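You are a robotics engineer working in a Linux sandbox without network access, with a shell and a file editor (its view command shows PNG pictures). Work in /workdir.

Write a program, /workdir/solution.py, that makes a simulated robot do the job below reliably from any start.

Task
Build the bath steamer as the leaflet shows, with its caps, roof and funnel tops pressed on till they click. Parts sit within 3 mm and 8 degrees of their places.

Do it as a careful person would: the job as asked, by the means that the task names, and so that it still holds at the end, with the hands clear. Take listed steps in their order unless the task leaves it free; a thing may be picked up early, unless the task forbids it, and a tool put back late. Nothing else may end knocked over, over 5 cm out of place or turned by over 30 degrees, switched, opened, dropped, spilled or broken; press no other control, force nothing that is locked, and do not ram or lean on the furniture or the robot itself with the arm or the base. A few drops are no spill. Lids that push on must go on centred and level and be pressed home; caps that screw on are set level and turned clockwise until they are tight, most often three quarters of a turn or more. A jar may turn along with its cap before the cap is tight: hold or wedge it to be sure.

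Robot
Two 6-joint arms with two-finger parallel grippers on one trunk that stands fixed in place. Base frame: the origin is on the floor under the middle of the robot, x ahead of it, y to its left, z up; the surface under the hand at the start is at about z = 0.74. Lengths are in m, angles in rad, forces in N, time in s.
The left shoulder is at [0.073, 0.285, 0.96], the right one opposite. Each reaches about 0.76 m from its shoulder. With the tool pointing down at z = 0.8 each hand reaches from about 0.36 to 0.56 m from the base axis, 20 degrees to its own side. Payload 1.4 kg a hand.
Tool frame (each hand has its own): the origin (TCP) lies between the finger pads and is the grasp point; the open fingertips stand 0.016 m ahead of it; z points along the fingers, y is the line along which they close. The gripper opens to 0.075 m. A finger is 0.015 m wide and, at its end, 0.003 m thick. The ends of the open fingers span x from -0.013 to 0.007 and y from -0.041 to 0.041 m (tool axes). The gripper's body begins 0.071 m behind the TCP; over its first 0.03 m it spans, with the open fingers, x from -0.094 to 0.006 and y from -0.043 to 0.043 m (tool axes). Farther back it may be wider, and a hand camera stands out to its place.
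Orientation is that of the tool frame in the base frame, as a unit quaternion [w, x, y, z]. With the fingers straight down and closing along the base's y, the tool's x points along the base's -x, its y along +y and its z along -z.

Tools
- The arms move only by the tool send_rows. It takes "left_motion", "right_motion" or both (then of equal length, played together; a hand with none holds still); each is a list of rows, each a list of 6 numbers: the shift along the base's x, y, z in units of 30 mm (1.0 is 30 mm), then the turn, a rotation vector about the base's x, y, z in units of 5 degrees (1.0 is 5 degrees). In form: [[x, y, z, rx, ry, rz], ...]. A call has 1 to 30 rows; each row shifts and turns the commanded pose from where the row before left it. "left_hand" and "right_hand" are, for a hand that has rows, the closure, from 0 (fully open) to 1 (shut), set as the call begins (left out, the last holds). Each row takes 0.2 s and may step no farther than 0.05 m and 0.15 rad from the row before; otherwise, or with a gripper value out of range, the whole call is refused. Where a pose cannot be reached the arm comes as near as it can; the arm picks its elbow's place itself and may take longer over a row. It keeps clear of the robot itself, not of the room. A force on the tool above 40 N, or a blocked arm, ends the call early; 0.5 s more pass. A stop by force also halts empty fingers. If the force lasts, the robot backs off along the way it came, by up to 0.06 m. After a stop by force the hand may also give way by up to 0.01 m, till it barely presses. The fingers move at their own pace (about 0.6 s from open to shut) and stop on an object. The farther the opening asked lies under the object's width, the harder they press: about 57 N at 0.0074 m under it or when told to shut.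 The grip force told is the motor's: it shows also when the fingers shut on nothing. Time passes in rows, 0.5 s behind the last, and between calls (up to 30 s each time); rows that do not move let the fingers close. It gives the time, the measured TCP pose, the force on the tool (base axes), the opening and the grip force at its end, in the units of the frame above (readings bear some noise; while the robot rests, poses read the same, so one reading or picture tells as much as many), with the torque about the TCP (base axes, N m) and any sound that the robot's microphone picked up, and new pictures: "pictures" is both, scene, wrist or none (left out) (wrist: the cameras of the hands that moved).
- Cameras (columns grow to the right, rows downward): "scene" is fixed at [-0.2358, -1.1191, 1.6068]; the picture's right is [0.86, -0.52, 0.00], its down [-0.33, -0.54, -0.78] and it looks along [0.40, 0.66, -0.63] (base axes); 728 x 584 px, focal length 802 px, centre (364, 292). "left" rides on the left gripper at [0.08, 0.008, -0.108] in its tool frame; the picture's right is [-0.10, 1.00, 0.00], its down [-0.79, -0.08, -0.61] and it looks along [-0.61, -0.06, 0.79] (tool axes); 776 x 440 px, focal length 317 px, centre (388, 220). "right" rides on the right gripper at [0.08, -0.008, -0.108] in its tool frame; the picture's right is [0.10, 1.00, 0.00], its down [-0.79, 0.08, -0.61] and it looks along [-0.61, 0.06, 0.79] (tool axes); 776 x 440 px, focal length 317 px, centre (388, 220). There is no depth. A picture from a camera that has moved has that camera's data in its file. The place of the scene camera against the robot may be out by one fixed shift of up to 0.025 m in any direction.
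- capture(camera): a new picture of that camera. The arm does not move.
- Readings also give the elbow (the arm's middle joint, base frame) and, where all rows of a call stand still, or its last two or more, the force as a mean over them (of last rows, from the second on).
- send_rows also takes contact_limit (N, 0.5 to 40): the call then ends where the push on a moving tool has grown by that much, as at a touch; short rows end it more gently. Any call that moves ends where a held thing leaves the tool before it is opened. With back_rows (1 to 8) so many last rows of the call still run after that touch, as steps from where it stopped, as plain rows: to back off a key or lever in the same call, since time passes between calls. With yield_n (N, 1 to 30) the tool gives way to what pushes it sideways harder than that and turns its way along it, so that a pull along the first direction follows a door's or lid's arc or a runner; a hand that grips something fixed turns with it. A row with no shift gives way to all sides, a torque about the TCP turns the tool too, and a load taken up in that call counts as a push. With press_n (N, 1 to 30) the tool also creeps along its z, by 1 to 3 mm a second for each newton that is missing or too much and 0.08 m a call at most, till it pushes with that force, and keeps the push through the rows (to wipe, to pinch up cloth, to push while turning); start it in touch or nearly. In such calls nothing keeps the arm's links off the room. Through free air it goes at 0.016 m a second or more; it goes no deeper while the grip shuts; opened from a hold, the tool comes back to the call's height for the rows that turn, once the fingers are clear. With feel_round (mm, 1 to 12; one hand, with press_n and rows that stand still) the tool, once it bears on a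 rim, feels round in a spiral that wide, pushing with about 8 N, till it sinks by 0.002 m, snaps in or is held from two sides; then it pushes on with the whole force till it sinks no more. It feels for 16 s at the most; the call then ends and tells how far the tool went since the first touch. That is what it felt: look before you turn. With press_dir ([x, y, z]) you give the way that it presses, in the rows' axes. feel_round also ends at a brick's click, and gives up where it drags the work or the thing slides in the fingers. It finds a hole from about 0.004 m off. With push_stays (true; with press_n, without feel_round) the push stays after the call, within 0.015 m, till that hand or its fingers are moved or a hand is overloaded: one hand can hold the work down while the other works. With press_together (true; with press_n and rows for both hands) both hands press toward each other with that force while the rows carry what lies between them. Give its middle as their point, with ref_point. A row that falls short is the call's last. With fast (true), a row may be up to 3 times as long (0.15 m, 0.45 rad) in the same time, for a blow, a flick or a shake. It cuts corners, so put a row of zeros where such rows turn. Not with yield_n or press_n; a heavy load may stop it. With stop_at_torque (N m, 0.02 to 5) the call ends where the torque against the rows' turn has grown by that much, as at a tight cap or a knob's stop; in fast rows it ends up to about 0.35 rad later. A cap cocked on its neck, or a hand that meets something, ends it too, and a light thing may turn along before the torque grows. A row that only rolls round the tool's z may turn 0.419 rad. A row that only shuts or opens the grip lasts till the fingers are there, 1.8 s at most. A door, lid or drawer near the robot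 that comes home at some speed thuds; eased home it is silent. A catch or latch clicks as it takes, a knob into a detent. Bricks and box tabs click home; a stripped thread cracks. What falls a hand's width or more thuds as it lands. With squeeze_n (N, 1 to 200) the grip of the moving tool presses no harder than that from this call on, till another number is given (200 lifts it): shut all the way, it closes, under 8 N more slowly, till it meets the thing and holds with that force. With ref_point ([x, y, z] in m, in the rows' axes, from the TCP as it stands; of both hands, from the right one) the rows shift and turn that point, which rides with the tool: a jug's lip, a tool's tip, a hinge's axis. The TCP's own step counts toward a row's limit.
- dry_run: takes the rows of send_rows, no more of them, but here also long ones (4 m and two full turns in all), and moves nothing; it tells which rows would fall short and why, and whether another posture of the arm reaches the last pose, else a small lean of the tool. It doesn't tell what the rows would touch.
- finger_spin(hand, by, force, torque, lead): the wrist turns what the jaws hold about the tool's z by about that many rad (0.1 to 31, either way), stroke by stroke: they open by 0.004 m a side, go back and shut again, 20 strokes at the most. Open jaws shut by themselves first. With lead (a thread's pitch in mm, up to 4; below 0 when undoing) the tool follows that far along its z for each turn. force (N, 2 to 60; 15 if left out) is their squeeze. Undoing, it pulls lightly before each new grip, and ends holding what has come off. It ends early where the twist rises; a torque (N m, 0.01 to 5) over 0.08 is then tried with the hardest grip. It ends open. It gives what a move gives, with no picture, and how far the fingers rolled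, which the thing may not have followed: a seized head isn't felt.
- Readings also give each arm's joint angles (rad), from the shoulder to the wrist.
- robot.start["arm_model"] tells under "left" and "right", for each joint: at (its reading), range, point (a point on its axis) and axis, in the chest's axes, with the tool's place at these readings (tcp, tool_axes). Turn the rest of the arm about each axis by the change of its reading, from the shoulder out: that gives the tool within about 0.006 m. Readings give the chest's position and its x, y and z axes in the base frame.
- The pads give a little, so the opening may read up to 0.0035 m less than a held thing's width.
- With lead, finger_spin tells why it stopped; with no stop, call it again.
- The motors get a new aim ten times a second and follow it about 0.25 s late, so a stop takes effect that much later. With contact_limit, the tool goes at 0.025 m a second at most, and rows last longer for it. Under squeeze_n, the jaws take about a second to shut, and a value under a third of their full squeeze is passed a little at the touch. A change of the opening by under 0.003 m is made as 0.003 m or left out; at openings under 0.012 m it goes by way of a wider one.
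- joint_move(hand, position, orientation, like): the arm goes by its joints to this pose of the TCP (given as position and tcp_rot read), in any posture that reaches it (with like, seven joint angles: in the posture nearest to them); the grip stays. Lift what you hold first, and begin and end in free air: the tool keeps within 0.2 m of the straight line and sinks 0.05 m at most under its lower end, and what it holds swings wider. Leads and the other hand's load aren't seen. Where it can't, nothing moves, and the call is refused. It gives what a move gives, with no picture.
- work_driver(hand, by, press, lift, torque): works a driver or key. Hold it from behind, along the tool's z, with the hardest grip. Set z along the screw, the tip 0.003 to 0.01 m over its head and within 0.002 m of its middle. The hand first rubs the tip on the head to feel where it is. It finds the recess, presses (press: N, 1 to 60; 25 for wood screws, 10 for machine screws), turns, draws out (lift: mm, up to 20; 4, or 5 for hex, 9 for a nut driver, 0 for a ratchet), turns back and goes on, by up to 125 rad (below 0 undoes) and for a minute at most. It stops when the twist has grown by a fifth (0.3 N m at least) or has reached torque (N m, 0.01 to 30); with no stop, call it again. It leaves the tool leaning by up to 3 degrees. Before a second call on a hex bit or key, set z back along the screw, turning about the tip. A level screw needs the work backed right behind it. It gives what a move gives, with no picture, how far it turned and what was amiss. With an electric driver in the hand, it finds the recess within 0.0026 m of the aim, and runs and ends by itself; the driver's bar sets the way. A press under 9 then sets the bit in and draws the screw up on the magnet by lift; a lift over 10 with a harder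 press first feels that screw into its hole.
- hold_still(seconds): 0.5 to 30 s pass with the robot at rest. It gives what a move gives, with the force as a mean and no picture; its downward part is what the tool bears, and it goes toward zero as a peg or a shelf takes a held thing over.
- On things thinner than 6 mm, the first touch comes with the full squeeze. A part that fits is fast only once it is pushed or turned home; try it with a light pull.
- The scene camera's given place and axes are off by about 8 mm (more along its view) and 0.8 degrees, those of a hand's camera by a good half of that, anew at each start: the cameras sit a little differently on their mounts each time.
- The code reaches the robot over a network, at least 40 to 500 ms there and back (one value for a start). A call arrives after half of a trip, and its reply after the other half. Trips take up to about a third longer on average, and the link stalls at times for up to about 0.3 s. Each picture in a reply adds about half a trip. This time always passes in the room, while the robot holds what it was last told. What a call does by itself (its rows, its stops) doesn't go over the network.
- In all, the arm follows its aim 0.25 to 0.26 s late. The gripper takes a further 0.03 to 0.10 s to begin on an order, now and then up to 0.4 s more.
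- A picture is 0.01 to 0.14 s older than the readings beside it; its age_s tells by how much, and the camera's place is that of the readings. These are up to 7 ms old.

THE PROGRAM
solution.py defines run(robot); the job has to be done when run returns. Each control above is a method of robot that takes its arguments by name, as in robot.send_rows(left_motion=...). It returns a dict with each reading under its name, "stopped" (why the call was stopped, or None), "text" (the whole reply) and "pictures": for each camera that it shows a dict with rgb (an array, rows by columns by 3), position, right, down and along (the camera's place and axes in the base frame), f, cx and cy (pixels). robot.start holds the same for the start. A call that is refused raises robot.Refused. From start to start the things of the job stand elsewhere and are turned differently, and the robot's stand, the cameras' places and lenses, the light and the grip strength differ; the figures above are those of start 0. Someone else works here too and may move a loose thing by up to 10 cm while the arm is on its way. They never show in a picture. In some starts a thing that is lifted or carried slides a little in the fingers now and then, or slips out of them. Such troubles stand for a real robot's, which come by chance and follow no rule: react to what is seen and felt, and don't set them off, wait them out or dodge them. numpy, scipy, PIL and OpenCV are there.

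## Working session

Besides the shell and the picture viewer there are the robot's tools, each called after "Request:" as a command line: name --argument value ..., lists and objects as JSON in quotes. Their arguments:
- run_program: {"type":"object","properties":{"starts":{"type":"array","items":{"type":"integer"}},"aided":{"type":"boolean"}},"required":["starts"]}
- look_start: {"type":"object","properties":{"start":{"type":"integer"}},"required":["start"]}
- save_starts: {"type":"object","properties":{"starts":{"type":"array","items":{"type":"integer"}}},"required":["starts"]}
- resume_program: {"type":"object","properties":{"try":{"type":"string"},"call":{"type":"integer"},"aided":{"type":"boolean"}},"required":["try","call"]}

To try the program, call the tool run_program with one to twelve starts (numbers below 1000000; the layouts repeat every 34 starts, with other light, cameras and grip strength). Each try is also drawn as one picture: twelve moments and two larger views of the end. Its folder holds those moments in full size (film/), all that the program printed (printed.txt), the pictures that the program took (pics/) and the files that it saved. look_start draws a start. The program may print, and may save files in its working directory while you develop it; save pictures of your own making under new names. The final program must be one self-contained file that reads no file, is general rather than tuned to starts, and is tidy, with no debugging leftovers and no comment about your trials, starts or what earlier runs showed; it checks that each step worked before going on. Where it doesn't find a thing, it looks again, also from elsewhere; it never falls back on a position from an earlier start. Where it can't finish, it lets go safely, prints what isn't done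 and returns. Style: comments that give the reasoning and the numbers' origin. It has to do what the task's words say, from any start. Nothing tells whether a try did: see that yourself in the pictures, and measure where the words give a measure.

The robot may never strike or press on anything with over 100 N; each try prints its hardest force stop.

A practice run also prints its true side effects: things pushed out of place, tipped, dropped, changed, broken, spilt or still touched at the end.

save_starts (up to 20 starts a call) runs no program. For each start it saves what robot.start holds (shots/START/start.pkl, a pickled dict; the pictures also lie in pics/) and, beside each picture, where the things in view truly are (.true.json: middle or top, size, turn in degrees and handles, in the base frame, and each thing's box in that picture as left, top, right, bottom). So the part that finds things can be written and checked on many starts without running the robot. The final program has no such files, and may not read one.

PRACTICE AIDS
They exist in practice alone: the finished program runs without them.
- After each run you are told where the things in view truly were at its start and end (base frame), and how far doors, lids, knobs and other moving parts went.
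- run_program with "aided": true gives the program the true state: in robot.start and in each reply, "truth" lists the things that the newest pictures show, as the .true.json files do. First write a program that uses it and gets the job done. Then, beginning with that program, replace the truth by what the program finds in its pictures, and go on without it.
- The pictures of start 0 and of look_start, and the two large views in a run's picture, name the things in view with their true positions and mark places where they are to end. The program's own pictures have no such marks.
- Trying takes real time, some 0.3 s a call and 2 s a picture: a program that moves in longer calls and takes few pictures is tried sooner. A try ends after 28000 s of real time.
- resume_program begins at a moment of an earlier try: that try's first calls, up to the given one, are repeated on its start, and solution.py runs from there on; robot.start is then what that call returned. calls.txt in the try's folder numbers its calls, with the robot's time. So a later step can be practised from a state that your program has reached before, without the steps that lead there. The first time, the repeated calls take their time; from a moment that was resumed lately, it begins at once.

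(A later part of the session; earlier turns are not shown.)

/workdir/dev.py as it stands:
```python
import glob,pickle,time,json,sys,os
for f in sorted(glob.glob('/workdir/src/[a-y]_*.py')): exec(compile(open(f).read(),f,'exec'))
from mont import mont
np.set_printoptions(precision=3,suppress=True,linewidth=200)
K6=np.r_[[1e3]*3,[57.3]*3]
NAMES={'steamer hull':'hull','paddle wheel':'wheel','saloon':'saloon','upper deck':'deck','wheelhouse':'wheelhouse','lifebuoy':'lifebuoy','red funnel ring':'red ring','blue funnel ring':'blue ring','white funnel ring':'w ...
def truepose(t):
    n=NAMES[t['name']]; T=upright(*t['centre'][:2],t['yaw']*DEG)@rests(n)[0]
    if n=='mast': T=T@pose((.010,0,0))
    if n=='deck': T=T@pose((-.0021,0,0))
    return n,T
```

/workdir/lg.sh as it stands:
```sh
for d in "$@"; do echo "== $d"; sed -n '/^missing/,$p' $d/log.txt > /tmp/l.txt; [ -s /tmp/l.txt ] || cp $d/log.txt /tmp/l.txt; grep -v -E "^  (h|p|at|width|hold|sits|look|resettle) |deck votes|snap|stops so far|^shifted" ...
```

Request:
run_program --starts '[41,42,57,60,63,66,67,68,69,70,71,72]'

```text
start 41: the program ran to its end; ended at 430 s after 196 calls; force stops 0; side effects: none; picture: runs/027_start41/film.png
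truly, at the start (base frame, m): steamer hull middle [0.493, -0.157, 0.806], turned -92.0 degrees; paddle wheel middle [0.485, 0.069, 0.766], turned -65.0 degrees; saloon middle [0.59, 0.139, 0.755], turned -91.0 degrees; upper deck middle [0.381, 0.149, 0.753], turned -95.0 degrees; wheelhouse middle [0.312, -0.204, 0.757], turned 6.0 degrees; lifebuoy middle [0.396, -0.13, 0.745], turned 47.0 degrees; red funnel ring middle [0.335, -0.477, 0.748], turned -47.0 degrees; blue funnel ring middle [0.398, -0.206, 0.748], turned 127.0 degrees; white funnel ring middle [0.515, -0.395, 0.748], turned 53.0 degrees; white funnel ring middle [0.683, -0.145, 0.748], turned -45.0 degrees; blue funnel ring middle [0.636, -0.417, 0.748], turned 66.0 degrees; red funnel ring middle [0.336, -0.289, 0.748], turned -36.0 degrees; toy captain middle [0.588, -0.168, 0.763], turned 151.0 degrees; toy sailor middle [0.43, -0.447, 0.763], turned -16.0 degrees; mast middle [0.562, -0.596, 0.788], turned 25.0 degrees; bearing cap middle [0.65, 0.058, 0.746], turned 14.0 degrees
truly, at the end (base frame, m): steamer hull middle [0.493, -0.157, 0.806], turned -92.0 degrees; paddle wheel middle [0.498, -0.006, 0.78], turned -93.0 degrees; saloon middle [0.59, 0.139, 0.755], turned -91.0 degrees; upper deck middle [0.381, 0.149, 0.753], turned -95.0 degrees; red funnel ring middle [0.335, -0.477, 0.748], turned -47.0 degrees; blue funnel ring middle [0.398, -0.206, 0.748], turned 127.0 degrees; white funnel ring middle [0.515, -0.395, 0.748], turned 53.0 degrees; white funnel ring middle [0.683, -0.145, 0.748], turned -45.0 degrees; blue funnel ring middle [0.636, -0.417, 0.748], turned 66.0 degrees; red funnel ring middle [0.336, -0.289, 0.748], turned -36.0 degrees; toy captain middle [0.588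, -0.168, 0.763], turned 151.0 degrees; toy sailor middle [0.43, -0.447, 0.763], turned -16.0 degrees; mast middle [0.562, -0.596, 0.788], turned 25.0 degrees; bearing cap middle [0.65, 0.058, 0.746], turned 14.0 degrees; bearing cap middle [0.53, 0.33, 0.746], turned 32.0 degrees; funnel top middle [0.743, -0.46, 0.748], turned -108.0 degrees
Not done: cap, cap, saloon, deck, red ring, blue ring, white ring, white ring, blue ring, red ring, funnel top, funnel top, wheelhouse, roof, mast, lifebuoy, sailor, captain

start 42: the program ran to its end; ended at 1015 s after 550 calls; force stops 0; side effects: none; picture: runs/027_start42/film.png
truly, at the start (base frame, m): steamer hull middle [0.497, -0.119, 0.806], turned -83.0 degrees; paddle wheel middle [0.472, 0.109, 0.766], turned 102.0 degrees; saloon middle [0.574, 0.173, 0.755], turned -97.0 degrees; upper deck middle [0.332, 0.207, 0.753], turned 116.0 degrees; wheelhouse middle [0.384, 0.02, 0.757], turned -158.0 degrees; lifebuoy middle [0.438, -0.395, 0.745], turned 137.0 degrees; red funnel ring middle [0.651, -0.407, 0.748], turned 171.0 degrees; blue funnel ring middle [0.695, -0.094, 0.748], turned 143.0 degrees; white funnel ring middle [0.642, -0.311, 0.748], turned -6.0 degrees; white funnel ring middle [0.545, -0.398, 0.748], turned -96.0 degrees; blue funnel ring middle [0.386, -0.22, 0.748], turned -68.0 degrees; red funnel ring middle [0.59, -0.322, 0.748], turned -60.0 degrees; toy captain middle [0.395, -0.078, 0.763], turned 150.0 degrees; toy sailor middle [0.305, -0.137, 0.763], turned -33.0 degrees; mast middle [0.6, -0.466, 0.788], turned -155.0 degrees; bearing cap middle [0.392, 0.346, 0.746], turned 83.0 degrees
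truly, at the end (base frame, m): steamer hull middle [0.499, -0.118, 0.806], turned -84.0 degrees; paddle wheel middle [0.483, 0.032, 0.78], turned 96.0 degrees; saloon middle [0.496, -0.089, 0.791], turned -84.0 degrees; upper deck middle [0.496, -0.093, 0.819], turned -84.0 degrees; wheelhouse middle [0.503, -0.156, 0.832], turned -38.0 degrees; lifebuoy middle [0.49, -0.027, 0.82], turned -34.0 degrees; red funnel ring middle [0.499, -0.115, 0.855], turned -146.0 degrees; blue funnel ring middle [0.493, -0.066, 0.855], turned 149.0 degrees; white funnel ring middle [0.499, -0.115, 0.839], turned 8.0 degrees; white funnel ring middle [0.493, -0.066, 0.839], turned -131.0 degrees; blue funnel ring middle [0.499, -0.115, 0.823], turned 35.0 degrees; red funnel ring middle [0.493, -0.065, 0.823], turned 44.0 degrees; toy captain middle [0.487, -0.212, 0.799], turned -171.0 degrees; toy sailor middle [0.532, -0.208, 0.799], turned 65.0 degrees; mast middle [0.513, -0.24, 0.824], turned -84.0 degrees; bearing cap middle [0.52, 0.036, 0.792], turned -19.0 degrees

start 57: the program ran to its end; ended at 607 s after 289 calls; force stops 0; side effects: none; picture: runs/027_start57/film.png
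truly, at the start (base frame, m): steamer hull middle [0.614, -0.051, 0.806], turned -69.0 degrees; paddle wheel middle [0.555, 0.263, 0.766], turned -162.0 degrees; saloon middle [0.655, 0.225, 0.755], turned -89.0 degrees; upper deck middle [0.438, 0.297, 0.753], turned -81.0 degrees; wheelhouse middle [0.38, 0.117, 0.757], turned -122.0 degrees; lifebuoy middle [0.453, -0.332, 0.745], turned 34.0 degrees; red funnel ring middle [0.467, -0.041, 0.748], turned -165.0 degrees; blue funnel ring middle [0.484, -0.263, 0.748], turned -93.0 degrees; white funnel ring middle [0.556, -0.38, 0.748], turned 141.0 degrees; white funnel ring middle [0.371, -0.095, 0.748], turned 46.0 degrees; blue funnel ring middle [0.527, -0.558, 0.748], turned 102.0 degrees; red funnel ring middle [0.537, -0.447, 0.748], turned -131.0 degrees; toy captain middle [0.436, -0.27, 0.763], turned 48.0 degrees; toy sailor middle [0.666, -0.299, 0.763], turned -153.0 degrees; mast middle [0.765, -0.331, 0.788], turned -104.0 degrees; bearing cap middle [0.712, 0.339, 0.746], turned -56.0 degrees
truly, at the end (base frame, m): steamer hull middle [0.616, -0.052, 0.806], turned -76.0 degrees; paddle wheel middle [0.58, 0.094, 0.78], turned 104.0 degrees; saloon middle [0.61, -0.026, 0.791], turned -76.0 degrees; upper deck middle [0.611, -0.028, 0.819], turned -76.0 degrees; wheelhouse middle [0.38, 0.117, 0.757], turned -122.0 degrees; lifebuoy middle [0.453, -0.332, 0.745], turned 34.0 degrees; red funnel ring middle [0.54, -0.002, 0.748], turned 66.0 degrees; blue funnel ring middle [0.484, -0.263, 0.748], turned -93.0 degrees; white funnel ring middle [0.556, -0.38, 0.748], turned 141.0 degrees; white funnel ring middle [0.371, -0.095, 0.748], turned 46.0 degrees; blue funnel ring middle [0.596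, -0.58, 0.748], turned 79.0 degrees; red funnel ring middle [0.572, -0.584, 0.748], turned 82.0 degrees; toy captain middle [0.436, -0.27, 0.763], turned 48.0 degrees; toy sailor middle [0.666, -0.299, 0.763], turned -153.0 degrees; mast middle [0.765, -0.331, 0.788], turned -104.0 degrees; bearing cap middle [0.542, 0.085, 0.792], turned -6.0 degrees
Not done: red ring, blue ring, white ring, white ring, blue ring, red ring, funnel top, funnel top, wheelhouse, roof, mast, lifebuoy, sailor, captain

start 60: the program ran to its end; ended at 1453 s after 644 calls; force stops 0; side effects: none; picture: runs/027_start60/film.png
truly, at the start (base frame, m): steamer hull middle [0.578, -0.116, 0.806], turned 47.0 degrees; paddle wheel middle [0.584, 0.149, 0.766], turned 141.0 degrees; saloon middle [0.644, 0.328, 0.755], turned 128.0 degrees; upper deck middle [0.435, 0.203, 0.753], turned -94.0 degrees; wheelhouse middle [0.378, -0.1, 0.757], turned -62.0 degrees; lifebuoy middle [0.354, 0.134, 0.745], turned 170.0 degrees; red funnel ring middle [0.438, -0.407, 0.748], turned -121.0 degrees; blue funnel ring middle [0.622, -0.472, 0.748], turned 17.0 degrees; white funnel ring middle [0.584, -0.412, 0.748], turned -45.0 degrees; white funnel ring middle [0.755, -0.392, 0.748], turned -123.0 degrees; blue funnel ring middle [0.361, -0.184, 0.748], turned 150.0 degrees; red funnel ring middle [0.368, -0.374, 0.748], turned -114.0 degrees; toy captain middle [0.526, -0.471, 0.763], turned -87.0 degrees; toy sailor middle [0.575, -0.315, 0.763], turned -162.0 degrees; mast middle [0.463, -0.333, 0.788], turned 135.0 degrees; bearing cap middle [0.526, 0.33, 0.746], turned -146.0 degrees
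truly, at the end (base frame, m): steamer hull middle [0.45, -0.147, 0.806], turned 64.0 degrees; paddle wheel middle [0.385, -0.283, 0.78], turned -116.0 degrees; saloon middle [0.438, -0.172, 0.791], turned -116.0 degrees; upper deck middle [0.44, -0.169, 0.819], turned 63.0 degrees; wheelhouse middle [0.469, -0.112, 0.832], turned -60.0 degrees; red funnel ring middle [0.428, -0.194, 0.823], turned -147.0 degrees; blue funnel ring middle [0.427, -0.194, 0.855], turned 65.0 degrees; white funnel ring middle [0.427, -0.194, 0.839], turned 40.0 degrees; white funnel ring middle [0.449, -0.15, 0.839], turned -116.0 degrees; blue funnel ring middle [0.449, -0.15, 0.823], turned -100.0 degrees; red funnel ring middle [0.449, -0.15, 0.855], turned -6.0 degrees; toy captain middle [0.511, -0.074, 0.799], turned 140.0 degrees; toy sailor middle [0.47, -0.055, 0.799], turned -121.0 degrees; mast middle [0.505, -0.036, 0.824], turned 64.0 degrees; bearing cap middle [0.35, -0.266, 0.792], turned -107.0 degrees; bearing cap middle [0.418, -0.299, 0.792], turned 95.0 degrees

start 63: the program ran to its end; ended at 1089 s after 629 calls; force stops 0; side effects: none; picture: runs/027_start63/film.png
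truly, at the start (base frame, m): steamer hull middle [0.545, -0.16, 0.806], turned -91.0 degrees; paddle wheel middle [0.67, 0.171, 0.766], turned -82.0 degrees; saloon middle [0.689, 0.022, 0.755], turned -42.0 degrees; upper deck middle [0.418, -0.011, 0.753], turned -109.0 degrees; wheelhouse middle [0.728, -0.213, 0.757], turned -128.0 degrees; lifebuoy middle [0.446, -0.384, 0.745], turned -71.0 degrees; red funnel ring middle [0.453, -0.294, 0.748], turned 59.0 degrees; blue funnel ring middle [0.416, -0.464, 0.748], turned -167.0 degrees; white funnel ring middle [0.541, -0.501, 0.748], turned -54.0 degrees; white funnel ring middle [0.715, -0.341, 0.748], turned -112.0 degrees; blue funnel ring middle [0.391, -0.259, 0.748], turned 45.0 degrees; red funnel ring middle [0.648, -0.263, 0.748], turned -173.0 degrees; toy captain middle [0.481, -0.512, 0.763], turned 103.0 degrees; toy sailor middle [0.74, -0.51, 0.763], turned -20.0 degrees; mast middle [0.381, -0.144, 0.788], turned 36.0 degrees; bearing cap middle [0.529, 0.242, 0.746], turned -151.0 degrees
truly, at the end (base frame, m): steamer hull middle [0.504, -0.155, 0.806], turned -96.0 degrees; paddle wheel middle [0.519, -0.006, 0.78], turned -96.0 degrees; saloon middle [0.507, -0.128, 0.791], turned 85.0 degrees; upper deck middle [0.507, -0.13, 0.819], turned -95.0 degrees; wheelhouse middle [0.501, -0.193, 0.832], turned -90.0 degrees; lifebuoy middle [0.513, -0.064, 0.82], turned 6.0 degrees; red funnel ring middle [0.509, -0.103, 0.823], turned 166.0 degrees; blue funnel ring middle [0.505, -0.153, 0.823], turned -77.0 degrees; white funnel ring middle [0.509, -0.103, 0.839], turned -88.0 degrees; white funnel ring middle [0.504, -0.153, 0.839], turned -133.0 degrees; blue funnel ring middle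 [0.51, -0.103, 0.855], turned 130.0 degrees; red funnel ring middle [0.504, -0.153, 0.855], turned 167.0 degrees; toy captain middle [0.472, -0.245, 0.799], turned -173.0 degrees; toy sailor middle [0.519, -0.25, 0.799], turned -34.0 degrees; mast middle [0.492, -0.278, 0.824], turned -95.0 degrees; bearing cap middle [0.481, -0.001, 0.792], turned -99.0 degrees

start 66: the program ran to its end; ended at 2919 s after 892 calls; force stops 0; side effects: ut boat sailor on the floor; picture: runs/027_start66/film.png
truly, at the start (base frame, m): steamer hull middle [0.453, -0.208, 0.806], turned -90.0 degrees; paddle wheel middle [0.454, 0.069, 0.766], turned -116.0 degrees; saloon middle [0.682, 0.153, 0.755], turned -150.0 degrees; upper deck middle [0.3, -0.034, 0.753], turned 128.0 degrees; wheelhouse middle [0.563, -0.124, 0.757], turned 68.0 degrees; lifebuoy middle [0.542, -0.274, 0.745], turned -8.0 degrees; red funnel ring middle [0.325, -0.56, 0.748], turned 83.0 degrees; blue funnel ring middle [0.402, -0.608, 0.748], turned 112.0 degrees; white funnel ring middle [0.342, -0.386, 0.748], turned -28.0 degrees; white funnel ring middle [0.455, -0.652, 0.748], turned -49.0 degrees; blue funnel ring middle [0.549, -0.362, 0.748], turned 32.0 degrees; red funnel ring middle [0.278, -0.418, 0.748], turned 78.0 degrees; toy captain middle [0.389, -0.468, 0.763], turned 161.0 degrees; toy sailor middle [0.321, -0.33, 0.763], turned 114.0 degrees; mast middle [0.477, -0.528, 0.788], turned 108.0 degrees; bearing cap middle [0.603, 0.008, 0.746], turned 12.0 degrees
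truly, at the end (base frame, m): steamer hull middle [0.446, -0.207, 0.806], turned -95.0 degrees; paddle wheel middle [0.46, -0.058, 0.78], turned -95.0 degrees; saloon middle [0.449, -0.18, 0.791], turned 85.0 degrees; upper deck middle [0.448, -0.184, 0.819], turned -95.0 degrees; wheelhouse middle [0.443, -0.247, 0.832], turned 103.0 degrees; red funnel ring middle [0.447, -0.205, 0.855], turned 83.0 degrees; white funnel ring middle [0.447, -0.205, 0.839], turned 42.0 degrees; blue funnel ring middle [0.446, -0.204, 0.823], turned 148.0 degrees; red funnel ring middle [0.451, -0.154, 0.823], turned 156.0 degrees; toy captain middle [0.389, -0.468, 0.763], turned 161.0 degrees; mast middle [0.436, -0.33, 0.824], turned -94.0 degrees; bearing cap middle [0.421, -0.054, 0.792], turned 37.0 degrees; bearing cap middle [0.497, -0.06, 0.792], turned 137.0 degrees; wheelhouse roof middle [0.443, -0.247, 0.851], turned 109.0 degrees; funnel top middle [0.446, -0.204, 0.872], turned -173.0 degrees
Not done: sailor, captain

start 67: the program ran to its end; ended at 1144 s after 618 calls; force stops 0; side effects: none; picture: runs/027_start67/film.png
truly, at the start (base frame, m): steamer hull middle [0.553, -0.208, 0.806], turned -90.0 degrees; paddle wheel middle [0.504, 0.05, 0.766], turned 172.0 degrees; saloon middle [0.623, 0.293, 0.755], turned -132.0 degrees; upper deck middle [0.397, 0.001, 0.753], turned 77.0 degrees; wheelhouse middle [0.375, -0.428, 0.757], turned -15.0 degrees; lifebuoy middle [0.5, -0.429, 0.745], turned 2.0 degrees; red funnel ring middle [0.415, -0.153, 0.748], turned -38.0 degrees; blue funnel ring middle [0.463, -0.575, 0.748], turned -22.0 degrees; white funnel ring middle [0.705, -0.353, 0.748], turned -107.0 degrees;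 white funnel ring middle [0.377, -0.306, 0.748], turned -110.0 degrees; blue funnel ring middle [0.452, -0.355, 0.748], turned -6.0 degrees; red funnel ring middle [0.56, -0.428, 0.748], turned 23.0 degrees; toy captain middle [0.44, -0.228, 0.763], turned -153.0 degrees; toy sailor middle [0.473, -0.18, 0.763], turned -13.0 degrees; mast middle [0.585, -0.497, 0.788], turned -20.0 degrees; bearing cap middle [0.666, -0.058, 0.746], turned 51.0 degrees
truly, at the end (base frame, m): steamer hull middle [0.548, -0.204, 0.806], turned -96.0 degrees; paddle wheel middle [0.565, -0.054, 0.78], turned 84.0 degrees; saloon middle [0.551, -0.176, 0.791], turned 84.0 degrees; upper deck middle [0.551, -0.179, 0.819], turned -96.0 degrees; wheelhouse middle [0.545, -0.242, 0.832], turned 176.0 degrees; lifebuoy middle [0.558, -0.112, 0.82], turned -110.0 degrees; red funnel ring middle [0.554, -0.152, 0.823], turned -13.0 degrees; white funnel ring middle [0.549, -0.201, 0.839], turned -143.0 degrees; blue funnel ring middle [0.554, -0.152, 0.855], turned 73.0 degrees; red funnel ring middle [0.549, -0.201, 0.855], turned 136.0 degrees; toy captain middle [0.515, -0.292, 0.799], turned -129.0 degrees; toy sailor middle [0.561, -0.298, 0.799], turned -61.0 degrees; mast middle [0.535, -0.326, 0.824], turned -96.0 degrees; bearing cap middle [0.527, -0.05, 0.792], turned 27.0 degrees; bearing cap middle [0.602, -0.058, 0.792], turned -25.0 degrees; wheelhouse roof middle [0.545, -0.242, 0.851], turned 24.0 degrees

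start 68: the program ran to its end; ended at 1164 s after 538 calls; force stops 0; side effects: none; picture: runs/027_start68/film.png
truly, at the start (base frame, m): steamer hull middle [0.371, -0.192, 0.806], turned -91.0 degrees; paddle wheel middle [0.3, 0.052, 0.766], turned -79.0 degrees; saloon middle [0.51, 0.072, 0.755], turned -103.0 degrees; upper deck middle [0.285, 0.21, 0.753], turned 140.0 degrees; wheelhouse middle [0.265, -0.218, 0.757], turned 24.0 degrees; lifebuoy middle [0.481, -0.363, 0.745], turned -177.0 degrees; red funnel ring middle [0.212, -0.296, 0.748], turned 99.0 degrees; blue funnel ring middle [0.273, -0.401, 0.748], turned -9.0 degrees; white funnel ring middle [0.468, -0.064, 0.748], turned 37.0 degrees; white funnel ring middle [0.293, -0.494, 0.748], turned 63.0 degrees; blue funnel ring middle [0.569, -0.233, 0.748], turned 34.0 degrees; red funnel ring middle [0.492, -0.443, 0.748], turned -118.0 degrees; toy captain middle [0.194, -0.563, 0.763], turned 11.0 degrees; toy sailor middle [0.491, -0.284, 0.763], turned 21.0 degrees; mast middle [0.346, -0.494, 0.788], turned -87.0 degrees; bearing cap middle [0.404, 0.23, 0.746], turned 113.0 degrees
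truly, at the end (base frame, m): steamer hull middle [0.371, -0.192, 0.806], turned -91.0 degrees; paddle wheel middle [0.375, -0.041, 0.78], turned -91.0 degrees; saloon middle [0.372, -0.163, 0.791], turned -91.0 degrees; upper deck middle [0.372, -0.167, 0.819], turned -92.0 degrees; wheelhouse middle [0.37, -0.232, 0.832], turned -121.0 degrees; lifebuoy middle [0.374, -0.101, 0.82], turned -87.0 degrees; red funnel ring middle [0.371, -0.189, 0.855], turned 178.0 degrees; white funnel ring middle [0.371, -0.189, 0.839], turned 25.0 degrees; white funnel ring middle [0.372, -0.139, 0.839], turned -44.0 degrees; red funnel ring middle [0.372, -0.139, 0.823], turned -40.0 degrees; toy captain middle [0.345, -0.283, 0.799], turned 96.0 degrees; toy sailor middle [0.392, -0.285, 0.799], turned 127.0 degrees; mast middle [0.368, -0.315, 0.824], turned -91.0 degrees; bearing cap middle [0.337, -0.04, 0.792], turned -44.0 degrees; wheelhouse roof middle [0.37, -0.232, 0.851], turned 155.0 degrees; funnel top middle [0.371, -0.189, 0.872], turned 35.0 degrees

start 69: the program ran to its end; ended at 1043 s after 531 calls; force stops 0; side effects: none; picture: runs/027_start69/film.png
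truly, at the start (base frame, m): steamer hull middle [0.399, -0.069, 0.806], turned -92.0 degrees; paddle wheel middle [0.222, 0.067, 0.766], turned 180.0 degrees; saloon middle [0.487, 0.299, 0.755], turned 178.0 degrees; upper deck middle [0.294, 0.31, 0.753], turned 84.0 degrees; wheelhouse middle [0.311, 0.158, 0.757], turned 2.0 degrees; lifebuoy middle [0.514, -0.387, 0.745], turned -38.0 degrees; red funnel ring middle [0.307, -0.174, 0.748], turned 57.0 degrees; blue funnel ring middle [0.491, -0.217, 0.748], turned -94.0 degrees; white funnel ring middle [0.251, -0.217, 0.748], turned 116.0 degrees; white funnel ring middle [0.504, -0.109, 0.748], turned -3.0 degrees; blue funnel ring middle [0.234, -0.052, 0.748], turned -99.0 degrees; red funnel ring middle [0.456, -0.267, 0.748], turned 81.0 degrees; toy captain middle [0.37, -0.282, 0.763], turned -151.0 degrees; toy sailor middle [0.302, -0.005, 0.763], turned -162.0 degrees; mast middle [0.5, -0.447, 0.788], turned 180.0 degrees; bearing cap middle [0.505, 0.223, 0.746], turned 149.0 degrees
truly, at the end (base frame, m): steamer hull middle [0.432, -0.018, 0.806], turned -92.0 degrees; paddle wheel middle [0.437, 0.132, 0.78], turned 88.0 degrees; saloon middle [0.434, 0.009, 0.791], turned 88.0 degrees; upper deck middle [0.433, 0.007, 0.819], turned -93.0 degrees; wheelhouse middle [0.43, -0.056, 0.832], turned -11.0 degrees; lifebuoy middle [0.437, 0.074, 0.82], turned -31.0 degrees; red funnel ring middle [0.434, 0.035, 0.823], turned -24.0 degrees; blue funnel ring middle [0.432, -0.016, 0.823], turned -133.0 degrees; white funnel ring middle [0.435, 0.035, 0.839], turned 89.0 degrees; white funnel ring middle [0.432, -0.015, 0.839], turned 66.0 degrees; blue funnel ring middle [0.435, 0.034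, 0.855], turned -64.0 degrees; red funnel ring middle [0.432, -0.015, 0.855], turned -174.0 degrees; toy captain middle [0.406, -0.11, 0.799], turned -111.0 degrees; toy sailor middle [0.453, -0.111, 0.799], turned 170.0 degrees; mast middle [0.429, -0.141, 0.824], turned -91.0 degrees; bearing cap middle [0.399, 0.134, 0.792], turned 68.0 degrees

start 70: the program ran to its end; ended at 1304 s after 579 calls; force stops 0; side effects: none; picture: runs/027_start70/film.png
truly, at the start (base frame, m): steamer hull middle [0.4, -0.128, 0.806], turned 91.0 degrees; paddle wheel middle [0.507, -0.171, 0.766], turned 167.0 degrees; saloon middle [0.522, 0.121, 0.755], turned 178.0 degrees; upper deck middle [0.31, 0.158, 0.753], turned 54.0 degrees; wheelhouse middle [0.502, -0.061, 0.757], turned -24.0 degrees; lifebuoy middle [0.335, -0.406, 0.745], turned 67.0 degrees; red funnel ring middle [0.422, -0.579, 0.748], turned 134.0 degrees; blue funnel ring middle [0.569, -0.356, 0.748], turned 164.0 degrees; white funnel ring middle [0.292, -0.303, 0.748], turned -8.0 degrees; white funnel ring middle [0.596, -0.282, 0.748], turned 42.0 degrees; blue funnel ring middle [0.268, -0.541, 0.748], turned -75.0 degrees; red funnel ring middle [0.675, -0.51, 0.748], turned -176.0 degrees; toy captain middle [0.517, -0.302, 0.763], turned 101.0 degrees; toy sailor middle [0.426, -0.372, 0.763], turned -80.0 degrees; mast middle [0.263, -0.142, 0.788], turned -65.0 degrees; bearing cap middle [0.469, 0.222, 0.746], turned -140.0 degrees
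truly, at the end (base frame, m): steamer hull middle [0.399, -0.128, 0.806], turned 92.0 degrees; paddle wheel middle [0.403, -0.279, 0.78], turned -89.0 degrees; saloon middle [0.4, -0.156, 0.791], turned 91.0 degrees; upper deck middle [0.399, -0.153, 0.819], turned 91.0 degrees; wheelhouse middle [0.398, -0.089, 0.832], turned 138.0 degrees; lifebuoy middle [0.402, -0.219, 0.82], turned -65.0 degrees; red funnel ring middle [0.4, -0.181, 0.823], turned -43.0 degrees; blue funnel ring middle [0.4, -0.181, 0.855], turned -97.0 degrees; white funnel ring middle [0.4, -0.181, 0.839], turned 166.0 degrees; white funnel ring middle [0.398, -0.131, 0.839], turned 137.0 degrees; blue funnel ring middle [0.398, -0.131, 0.823], turned 167.0 degrees; red funnel ring middle [0.398, -0.131, 0.855], turned -65.0 degrees; toy captain middle [0.419, -0.035, 0.799], turned -13.0 degrees; toy sailor middle [0.374, -0.036, 0.799], turned -173.0 degrees; mast middle [0.395, -0.005, 0.824], turned 91.0 degrees; bearing cap middle [0.365, -0.28, 0.792], turned -4.0 degrees

start 71: the program ran to its end; ended at 1001 s after 544 calls; force stops 0; side effects: none; picture: runs/027_start71/film.png
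truly, at the start (base frame, m): steamer hull middle [0.512, -0.226, 0.806], turned -91.0 degrees; paddle wheel middle [0.508, 0.043, 0.766], turned -158.0 degrees; saloon middle [0.651, 0.09, 0.755], turned 179.0 degrees; upper deck middle [0.374, 0.149, 0.753], turned -120.0 degrees; wheelhouse middle [0.306, -0.075, 0.757], turned -37.0 degrees; lifebuoy middle [0.316, -0.291, 0.745], turned -64.0 degrees; red funnel ring middle [0.548, -0.557, 0.748], turned -85.0 degrees; blue funnel ring middle [0.481, -0.462, 0.748], turned -18.0 degrees; white funnel ring middle [0.488, -0.624, 0.748], turned -141.0 degrees; white funnel ring middle [0.325, -0.638, 0.748], turned -68.0 degrees; blue funnel ring middle [0.406, -0.198, 0.748], turned -56.0 degrees; red funnel ring middle [0.417, -0.635, 0.748], turned 174.0 degrees; toy captain middle [0.416, -0.443, 0.763], turned 21.0 degrees; toy sailor middle [0.346, -0.537, 0.763], turned -169.0 degrees; mast middle [0.368, -0.262, 0.788], turned -77.0 degrees; bearing cap middle [0.383, -0.074, 0.746], turned 180.0 degrees
truly, at the end (base frame, m): steamer hull middle [0.509, -0.224, 0.806], turned -93.0 degrees; paddle wheel middle [0.515, -0.074, 0.78], turned -93.0 degrees; saloon middle [0.511, -0.196, 0.791], turned -92.0 degrees; upper deck middle [0.51, -0.199, 0.819], turned -93.0 degrees; wheelhouse middle [0.507, -0.262, 0.832], turned 95.0 degrees; lifebuoy middle [0.513, -0.132, 0.82], turned -21.0 degrees; red funnel ring middle [0.509, -0.221, 0.855], turned -46.0 degrees; blue funnel ring middle [0.511, -0.171, 0.855], turned 152.0 degrees; white funnel ring middle [0.511, -0.172, 0.839], turned -79.0 degrees; red funnel ring middle [0.512, -0.171, 0.823], turned 8.0 degrees; toy captain middle [0.482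, -0.316, 0.799], turned 45.0 degrees; toy sailor middle [0.528, -0.318, 0.799], turned 146.0 degrees; mast middle [0.504, -0.347, 0.824], turned -91.0 degrees; bearing cap middle [0.554, -0.075, 0.792], turned -156.0 degrees; bearing cap middle [0.478, -0.072, 0.792], turned -166.0 degrees; wheelhouse roof middle [0.507, -0.262, 0.851], turned 73.0 degrees

start 72: the program ran to its end; ended at 1301 s after 646 calls; force stops 0; side effects: none; picture: runs/027_start72/film.png
truly, at the start (base frame, m): steamer hull middle [0.403, -0.058, 0.806], turned -90.0 degrees; paddle wheel middle [0.415, 0.198, 0.766], turned -12.0 degrees; saloon middle [0.545, 0.038, 0.755], turned 56.0 degrees; upper deck middle [0.309, 0.243, 0.753], turned -105.0 degrees; wheelhouse middle [0.241, -0.166, 0.757], turned -178.0 degrees; lifebuoy middle [0.313, -0.172, 0.745], turned 154.0 degrees; red funnel ring middle [0.595, -0.381, 0.748], turned 147.0 degrees; blue funnel ring middle [0.312, -0.265, 0.748], turned -8.0 degrees; white funnel ring middle [0.289, -0.095, 0.748], turned -49.0 degrees; white funnel ring middle [0.409, -0.322, 0.748], turned -26.0 degrees; blue funnel ring middle [0.305, -0.431, 0.748], turned 105.0 degrees; red funnel ring middle [0.234, -0.348, 0.748], turned 0.0 degrees; toy captain middle [0.506, -0.252, 0.763], turned -168.0 degrees; toy sailor middle [0.244, -0.228, 0.763], turned 48.0 degrees; mast middle [0.229, -0.398, 0.788], turned -151.0 degrees; bearing cap middle [0.531, 0.167, 0.746], turned -100.0 degrees
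truly, at the end (base frame, m): steamer hull middle [0.402, -0.059, 0.806], turned -90.0 degrees; paddle wheel middle [0.402, 0.092, 0.78], turned -90.0 degrees; saloon middle [0.403, -0.03, 0.791], turned 90.0 degrees; upper deck middle [0.402, -0.033, 0.819], turned -90.0 degrees; wheelhouse middle [0.403, -0.097, 0.832], turned -149.0 degrees; lifebuoy middle [0.402, 0.033, 0.82], turned 107.0 degrees; red funnel ring middle [0.402, -0.055, 0.855], turned 90.0 degrees; blue funnel ring middle [0.403, -0.005, 0.855], turned 54.0 degrees; white funnel ring middle [0.402, -0.005, 0.839], turned 103.0 degrees; red funnel ring middle [0.403, -0.005, 0.823], turned 78.0 degrees; toy captain middle [0.379, -0.15, 0.799], turned -5.0 degrees; toy sailor middle [0.425, -0.151, 0.799], turned 62.0 degrees; mast middle [0.403, -0.182, 0.824], turned -89.0 degrees; bearing cap middle [0.44, 0.093, 0.792], turned 26.0 degrees; bearing cap middle [0.364, 0.092, 0.792], turned 174.0 degrees; wheelhouse roof middle [0.403, -0.097, 0.851], turned 167.0 degrees
```

```bash
cd /workdir && N=45 ./lg.sh runs/027_start41 runs/027_start57 runs/027_start66
```

```text
== runs/027_start41
missing []
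wheel left 1.71 True call 20 [6, 24]
TROUBLE 26 the left hand has come down on something
wheel left 2.12 True call 27 [24, 24]
TROUBLE 33 the left hand has come down on something
cap left 1.49 True call 60 [28, 28]
TROUBLE 66 the left hand has come down on something
cap left 1.45 True call 67 [28, 28]
TROUBLE 77 the left hand has come down on something
cap left 1.48 True call 78 [28, 28]
TROUBLE 89 the left hand has come down on something
cap left 1.45 True call 90 [28, 28]
TROUBLE 96 the left hand has come down on something
cap left 1.48 True call 97 [28, 28]
TROUBLE 103 the left hand has come down on something
cap left 1.45 True call 104 [28, 28]
TROUBLE 110 the left hand has come down on something
cap left 1.45 True call 111 [28, 28]
TROUBLE 117 the left hand has come down on something
cap left 1.45 True call 118 [28, 28]
TROUBLE 124 the left hand has come down on something
cap left 1.46 True call 125 [28, 28]
TROUBLE 131 the left hand has come down on something
cap left 2.38 True call 132 [28, 28]
TROUBLE 142 the left hand has come down on something
cap left 2.62 True call 143 [28, 28]
TROUBLE 154 the left hand has come down on something
cap left 2.97 False call 155 [8, 8]
TROUBLE 166 the left hand has come down on something
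cap left 2.97 False call 167 [8, 8]
TROUBLE 173 the left hand has come down on something
cap left 2.97 False call 174 [8, 8]
TROUBLE 180 the left hand has come down on something
cap left 2.97 False call 181 [8, 8]
TROUBLE 187 the left hand has come down on something
cap left 2.97 False call 188 [8, 8]
TROUBLE 194 the left hand has come down on something
real 550.22 cpu 64.72 calls 196
== runs/027_start57
missing []
cap left 4.08 True call 70 [45, 45]
saloon None inf False call 96 
CLEAR None inf
FETCH saloon 2.20
  press [ 0.3 -0.1 -3.   0.   0.   0. ] [0.6 0.3 1. ]
  press [ 0.2 -0.2 -5.9 -0.1 -0.  -0.1] [1.7 0.1 0.2]
  press [ 2.2 -0.7 -7.3 -0.1 -0.5 -0. ] [ 1.9 -1.1  2.7]
  press [ 4.7 -1.1 -8.1 -0.3 -1.5 -0. ] [2.1 0.  4.8]
  press [ 4.5 -1.3 -8.7 -0.1 -0.9 -0. ] [-4.2  2.   6.5]
  press [ 4.4 -0.9 -9.4 -0.1 -0.7  0.3] [-4.1  1.4  5. ]
  press [ 4.5 -1.  -9.9 -0.2 -0.8  0.3] [-2.7  0.8 10.4]
  slid [ 9.4 -0.9 -9.2 -0.2 -2.5 -0.4] [ 4.5 -1.3  5. ]
  slid [10.  -1.3 -9.  -0.2 -2.5 -0.7] [ 4.4 -1.8  4.3]
  slid [ 9.9 -1.  -9.3 -0.1 -2.5 -0.4] [ 3.  -0.9  6.4]
  slid [10.7 -0.9 -9.1 -0.  -2.8 -0.8] [ 2.9 -1.2  5.8]
  slid [11.2 -0.3 -9.3  0.  -2.6 -0.6] [ 4.3 -1.3  5.9]
  slid [10.6 -0.4 -9.4  0.2 -2.7 -0.4] [ 4.1 -0.6  7. ]
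  slid [11.9 -0.2 -9.6  0.2 -2.5 -0.4] [ 3.  -0.6  6.4]
  slid [12.4 -0.1 -9.4  0.3 -2.8 -0.5] [ 4.2 -0.7  6.6]
deck left 6.65 True call 143 [50, 50]
  JAM 160
red ring right 3.82 True call 180 [40, 40]
TROUBLE 190 the fingers missed the red ring
red ring right 3.86 True call 191 [40, 40]
lost red ring
found red ring 0.84 [490.8   9.1 740. ] 1.00
TROUBLE 193 the red ring isn't where it was
red ring right 3.86 True call 194 [40, 40]
TROUBLE 202 the fingers missed the red ring
red ring right 3.87 True call 203 [40, 40]
TROUBLE 211 the fingers missed the red ring
red ring right 3.87 True call 212 [40, 40]
lost red ring
TROUBLE 215 the red ring isn't where it was
found red ring 0.78 [ 501.6 -549.7  740. ] 1.00
red ring right 3.87 True call 217 [40, 40]
TROUBLE 225 the fingers missed the red ring
red ring right 3.87 True call 226 [40, 40]
lost red ring
TROUBLE 229 the red ring isn't where it was
found red ring 0.78 [532.9 -14.6 740. ] 1.00
red ring right 3.86 True call 231 [40, 40]
TROUBLE 239 the fingers missed the red ring
red ring right 3.91 True call 240 [40, 40]
== runs/027_start66
missing []
cap right 0.32 True call 42 [8, 8]
TROUBLE 51 the fingers missed the cap
cap right 1.01 True call 78 [22, 22]
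lost sailor
glimpse sailor 0.84 [ 301.2 -349.9  749.7] 0.00
lost cap
glimpse sailor 0.86 [ 301.2 -349.9  749.7] 0.00
TROUBLE 81 the cap isn't where it was
found sailor 0.86 [ 301.1 -350.3  749.7] 0.00
glimpse cap 0.94 [592.9   4.2 751.5] -1.00
found cap 0.92 [596.7   5.4 740. ] 1.00
roof right 0.44 True call 401 [8, 8]
TURNED 236.00
mast right 1.02 True call 426 [8, 8]
TURNED 124.00
TROUBLE 427 the mast isn't where it was
mast right 0.69 True call 428 [15, 15]
inspect mast [ 0.9  0.4 -0.3 -0.1 -0.   0.2] 0
lifebuoy right 2.55 True call 454 [8, 8]
inspect lifebuoy [ 0.5 -0.2  1.1  0.  -2.1  0. ] 0
sailor right 11.88 False call 484 [48, -42]
TROUBLE 493 the sailor slipped out of the fingers
  ! 494 {'heard': 'thud'}
TROUBLE 518 the sailor can't be found
TROUBLE 544 the sailor can't be found
TROUBLE 572 the sailor can't be found
TROUBLE 598 the sailor can't be found
TROUBLE 624 the sailor can't be found
TROUBLE 650 the sailor can't be found
TROUBLE 678 the sailor can't be found
TROUBLE 704 the sailor can't be found
TROUBLE 730 the sailor can't be found
TROUBLE 756 the sailor can't be found
TROUBLE 784 the sailor can't be found
TROUBLE 810 the sailor can't be found
TROUBLE 836 the sailor can't be found
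TROUBLE 862 the sailor can't be found
TROUBLE 890 the sailor can't be found
real 3520.74 cpu 379.94 calls 892
```

View /workdir/runs/027_start41/film.png

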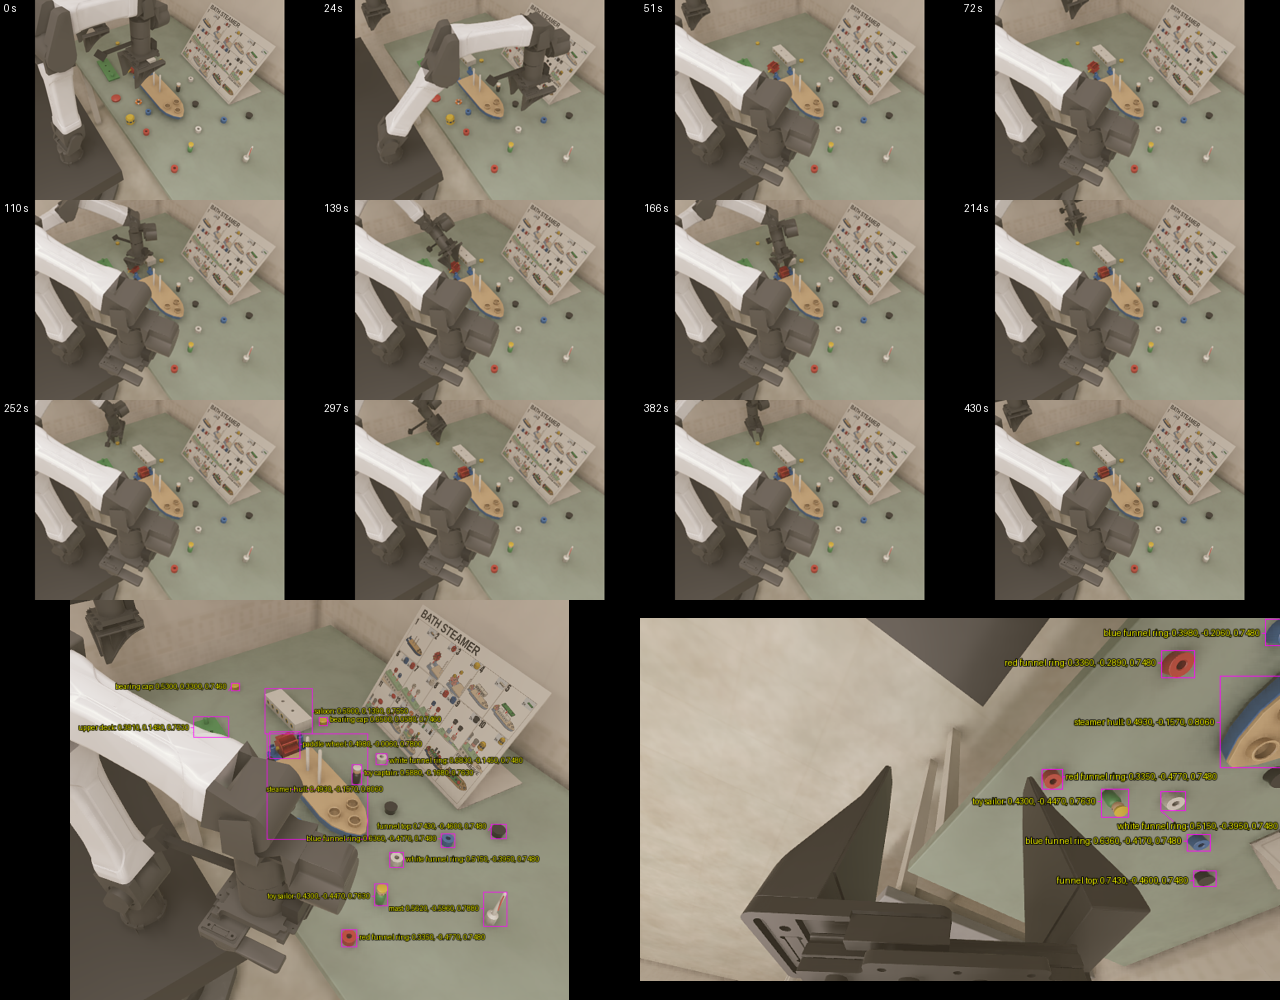

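```bash
cd /workdir && cat sn.py && python3 sn.py runs/027_start41 20-40 && python3 sn.py runs/027_start41 60-78; sed -n '/^missing/,$p' runs/027_start41/log.txt | head -40 | cut -c1-150
```

```text
from dev import *
np.set_printoptions(precision=1)
S=pickle.load(open(sys.argv[1]+'/sent.pkl','rb'))
for a in sys.argv[2:]:
  a,b=map(int,a.split('-'))
  for s in S:
    if a<=s['n']<=b:
        print(s['n'],s['side'][0],'at',s['read'][:3,3]*1e3,'off',gap(s['read'],s['cmd'])*K6,'F',s['F'],'w%.1f'%(s['w']*1e3),' '.join(l[:130] for l in s['text'].split('\n') if not l.startswith(('left_','left j','right_','right j','chest','stops so','pict','clock')))[:150])
20 l at [543.  170.3 967.8] off [ 0.  -0.3 -2.2  0.   0.7 -0.2] F [ 3.8 -0.7  1.9] w74.9 
21 l at [483.2  67.  861.3] off [-0.7  0.4 -1.6  0.3  0.4  0. ] F [ 2.9 -1.5  0.5] w58.1 
22 l at [484.4  67.5 814.8] off [0.1 0.2 1.3 0.2 0.2 0.1] F [-2.1  0.9  0.5] w58.1 
23 l at [484.3  67.5 807.9] off [-0.4 -0.3  1.4 -0.   0.   0. ] F [-0.1  0.7  1.3] w58.1 
24 l at [484.9  67.8 787.3] off [ 0.1 -0.1  1.6  0.   0.1  0. ] F [-3.2  1.4  1.2] w58.1 
25 l at [484.9  67.8 785.7] off [ 0.3 -0.1  3.4  0.   0.1  0. ] F [ 0.8 -0.9  5.1] w58.1 
26 l at [484.7  67.9 784.6] off [0.3 0.1 6.4 0.  0.1 0. ] F [ 3.3 -1.1 11. ] w58.1 
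27 l at [484.4  68.1 808. ] off [-0.2  0.2 -2.1  0.2  0.3  0. ] F [ 0.6  0.1 -0.5] w58.1 
28 l at [481.4  74.6 863.5] off [-0.7  1.5 -1.6  0.3  0.5  0.2] F [ 2.4 -1.5  0. ] w58.1 
29 l at [483.7  71.8 817.3] off [0.1 0.6 2.  0.2 0.3 0. ] F [-0.5  0.4  0.8] w58.1 
30 l at [482.8  71.1 809.5] off [-0.2  0.9  1.4  0.3  0.1  0.1] F [-1.7  1.3  0.7] w58.1 
31 l at [483.4  70.1 787.5] off [0.3 0.6 2.5 0.2 0.1 0.1] F [-0.5  0.8  1.4] w58.1 
32 l at [482.9  69.5 786.1] off [0.  0.1 5.  0.  0.2 0. ] F [-0.3  0.2  8. ] w58.1 
33 l at [482.9  69.1 785.1] off [-0.1 -0.6  8.6 -0.1  0.1 -0.1] F [-1.7  1.8 13.1] w58.1 
34 l at [482.5  69.8 808.3] off [-0.5 -0.7 -0.8 -0.2  0.3 -0.2] F [ 2.1 -1.3 -1.1] w58.1 
35 l at [480.4  74.1 865.2] off [-0.6  0.8 -1.5  0.4  0.1 -0.3] F [ 1.9 -1.3  0.3] w58.1 
36 l at [482.3  75.  818.3] off [-0.   0.9  1.9  0.3 -0.1 -0.3] F [1.3 0.  0.7] w58.1 
37 l at [482.6  74.5 811.3] off [ 0.4  0.7  1.8  0.3 -0.1 -0.3] F [ 0.3 -0.7  0.4] w58.1 
38 l at [482.5  73.7 785.7] off [ 0.5  0.5  2.1  0.1 -0.3 -0.3] F [ 0.  -0.5  1.2] w58.1 
39 l at [484.2  71.9 784.6] off [ 2.4 -1.2  4.6 -0.5 -0.8 -0.4] F [-2.1  0.6  5.3] w58.1 
40 l at [485.4  69.7 784. ] off [ 4.9 -4.5  8.4 -1.4 -1.4 -0.8] F [-0.9  0.7  7.8] w58.1 
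60 l at [497.7   9.4 830.2] off [-0.4  0.3 -2.  -0.1  0.2 -0.1] F [-1.  -0.1 -0.1] w49.2 
61 l at [531.1 328.8 826.2] off [ 0.6 -1.6  1.9 -0.2  0.1 -0.7] F [-0.3  0.3 -0.2] w36.3 
62 l at [529.6 329.7 775. ] off [-0.9 -1.2  1.1  0.   0.1 -0.5] F [ 0.3 -0.3  0.2] w36.3 
63 l at [530.3 329.6 770. ] off [-0.1 -1.4  1.8  0.1  0.1 -0.4] F [ 0.4 -1.3  0.3] w36.3 
64 l at [530.5 330.3 759.4] off [-0.1 -1.5  1.7  0.1  0.2 -0.4] F [-0.9  0.2  2.4] w36.3 
65 l at [530.2 331.3 757.4] off [-0.4 -0.9  3.1 -0.   0.3 -0.3] F [-3.2 -0.7  7.7] w36.3 
66 l at [530.2 330.8 756.3] off [-0.6 -1.3  5.8 -0.   0.4 -0.3] F [-7.2 -1.  15.8] w36.3 
67 l at [530.6 330.6 779.8] off [-0.3 -1.5 -2.5 -0.   0.2 -0.3] F [ 0.8  0.3 -0.8] w36.3 
68 l at [530.2 330.2 823.6] off [ 0.  -1.2 -0.6 -0.3  0.  -0.1] F [ 1.4 -0.3  0. ] w36.3 
69 l at [530.9 330.1 775.5] off [-0.4 -0.5  1.6 -0.2 -0.   0. ] F [-0.1 -0.3  1. ] w36.3 
70 l at [531.1 329.6 768.7] off [ 0.2 -0.4  1.  -0.2  0.   0. ] F [-0.6  1.   1.4] w36.3 
71 l at [530.5 329.  758.1] off [-0.2 -1.3  0.6 -0.2  0.2  0.1] F [-2.8  0.8  1.1] w36.3 
72 l at [530.5 329.  757.2] off [-0.5 -1.9  2.7 -0.2  0.2  0.1] F [-2.   0.1  5.2] w36.3 
73 l at [530.2 331.2 756.2] off [-1.1 -0.3  5.7  0.2  0.2  0.2] F [-3.7 -1.4  8.9] w36.0 
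74 l at [530.7 330.5 758.4] off [-1.  -0.3 -1.1  0.2  0.1  0.1] F [0.1 0.7 0.2] w36.3 
75 l at [530.8 330.2 757.2] off [-0.9 -0.6  2.7  0.2  0.1 -0. ] F [-4.2  1.1  4.2] w36.3 
76 l at [530.7 330.1 756.7] off [-1.1 -0.6  4.8  0.2  0.1 -0. ] F [-3.8  0.   6.2] w36.3 
77 l at [530.5 331.  756. ] off [-1.4  0.4  7.8  0.5  0.3  0.1] F [-4.3 -1.8 11.6] w36.0 
78 l at [531.4 330.7 778.1] off [-0.7  0.7 -2.   0.6  0.1  0.1] F [ 2.1  0.5 -0.7] w36.3 
missing []
wheel left 1.71 True call 20 [6, 24]
deck votes 157.77
  look 21 captain:0.48 lifebuoy:0.45
deck votes 166.38
TROUBLE 26 the left hand has come down on something
deck votes 177.22
wheel left 2.12 True call 27 [24, 24]
deck votes 183.00
  look 29 hull:0.51 saloon:0.53 blue ring:0.51
TROUBLE 33 the left hand has come down on something
deck votes 191.67
  look 34 hull:0.51 saloon:0.51 captain:0.54 blue ring:0.45
wheel left 3.26 True call 34 [42, 24]
deck votes 201.00
  look 36 hull:0.53 deck:0.52 saloon:0.50 captain:0.49 blue ring:0.54
  resettle [ 3.4 -4.2  5.3] [-0.9  0.7  7.8]
  at [-0.2  0.4 -0.2 -0.4 -0.  -0.5] [-2.9  1.8  1.8]
  width 43.60 44.20 [-1.   0.9  1.4]
  hold 0.71 [-10.3  -0.3  11.2   0.3  -1.8   0.6]
  look 47 lifebuoy:0.54
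  hold 0.68 [ 0.2  0.2 -0.1  0.4 -0.1  0.4]
  look 48 captain:0.50 lifebuoy:0.55 white ring:0.00
  h 16.70 [ 0.3 -0.2  0.9] [ 0.  -0.2  0.4]
  h 14.20 [ 0.1 -0.1  1.2] [-0.1 -0.7  0. ]
  h 11.70 [0.1 0.1 0.8] [ 1.8 -0.2 -0.1]
  h 8.70 [ 0.3 -0.2  1.8] [-0.5 -0.1  1.3]
  h -3.00 [ 0.3 -0.4  2.3] [0.3 0.4 6.1]
  hold 0.62 [ 0.   0.   0.   0.3 -0.   0. ]
  look 57 lifebuoy:0.52
  look 60 white ring:0.00
  sits [ 0.4 -0.2 -0.3  1.  -0.1 -0.9] 0
cap left 1.49 True call 60 [28, 28]
TROUBLE 66 the left hand has come down on something
cap left 1.45 True call 67 [28, 28]
  resettle [-0.7  1.2  4.1] [-3.7 -1.4  8.9]
TROUBLE 77 the left hand has come down on something
cap left 1.48 True call 78 [28, 28]
deck votes 232.41
deck votes 262.52
```

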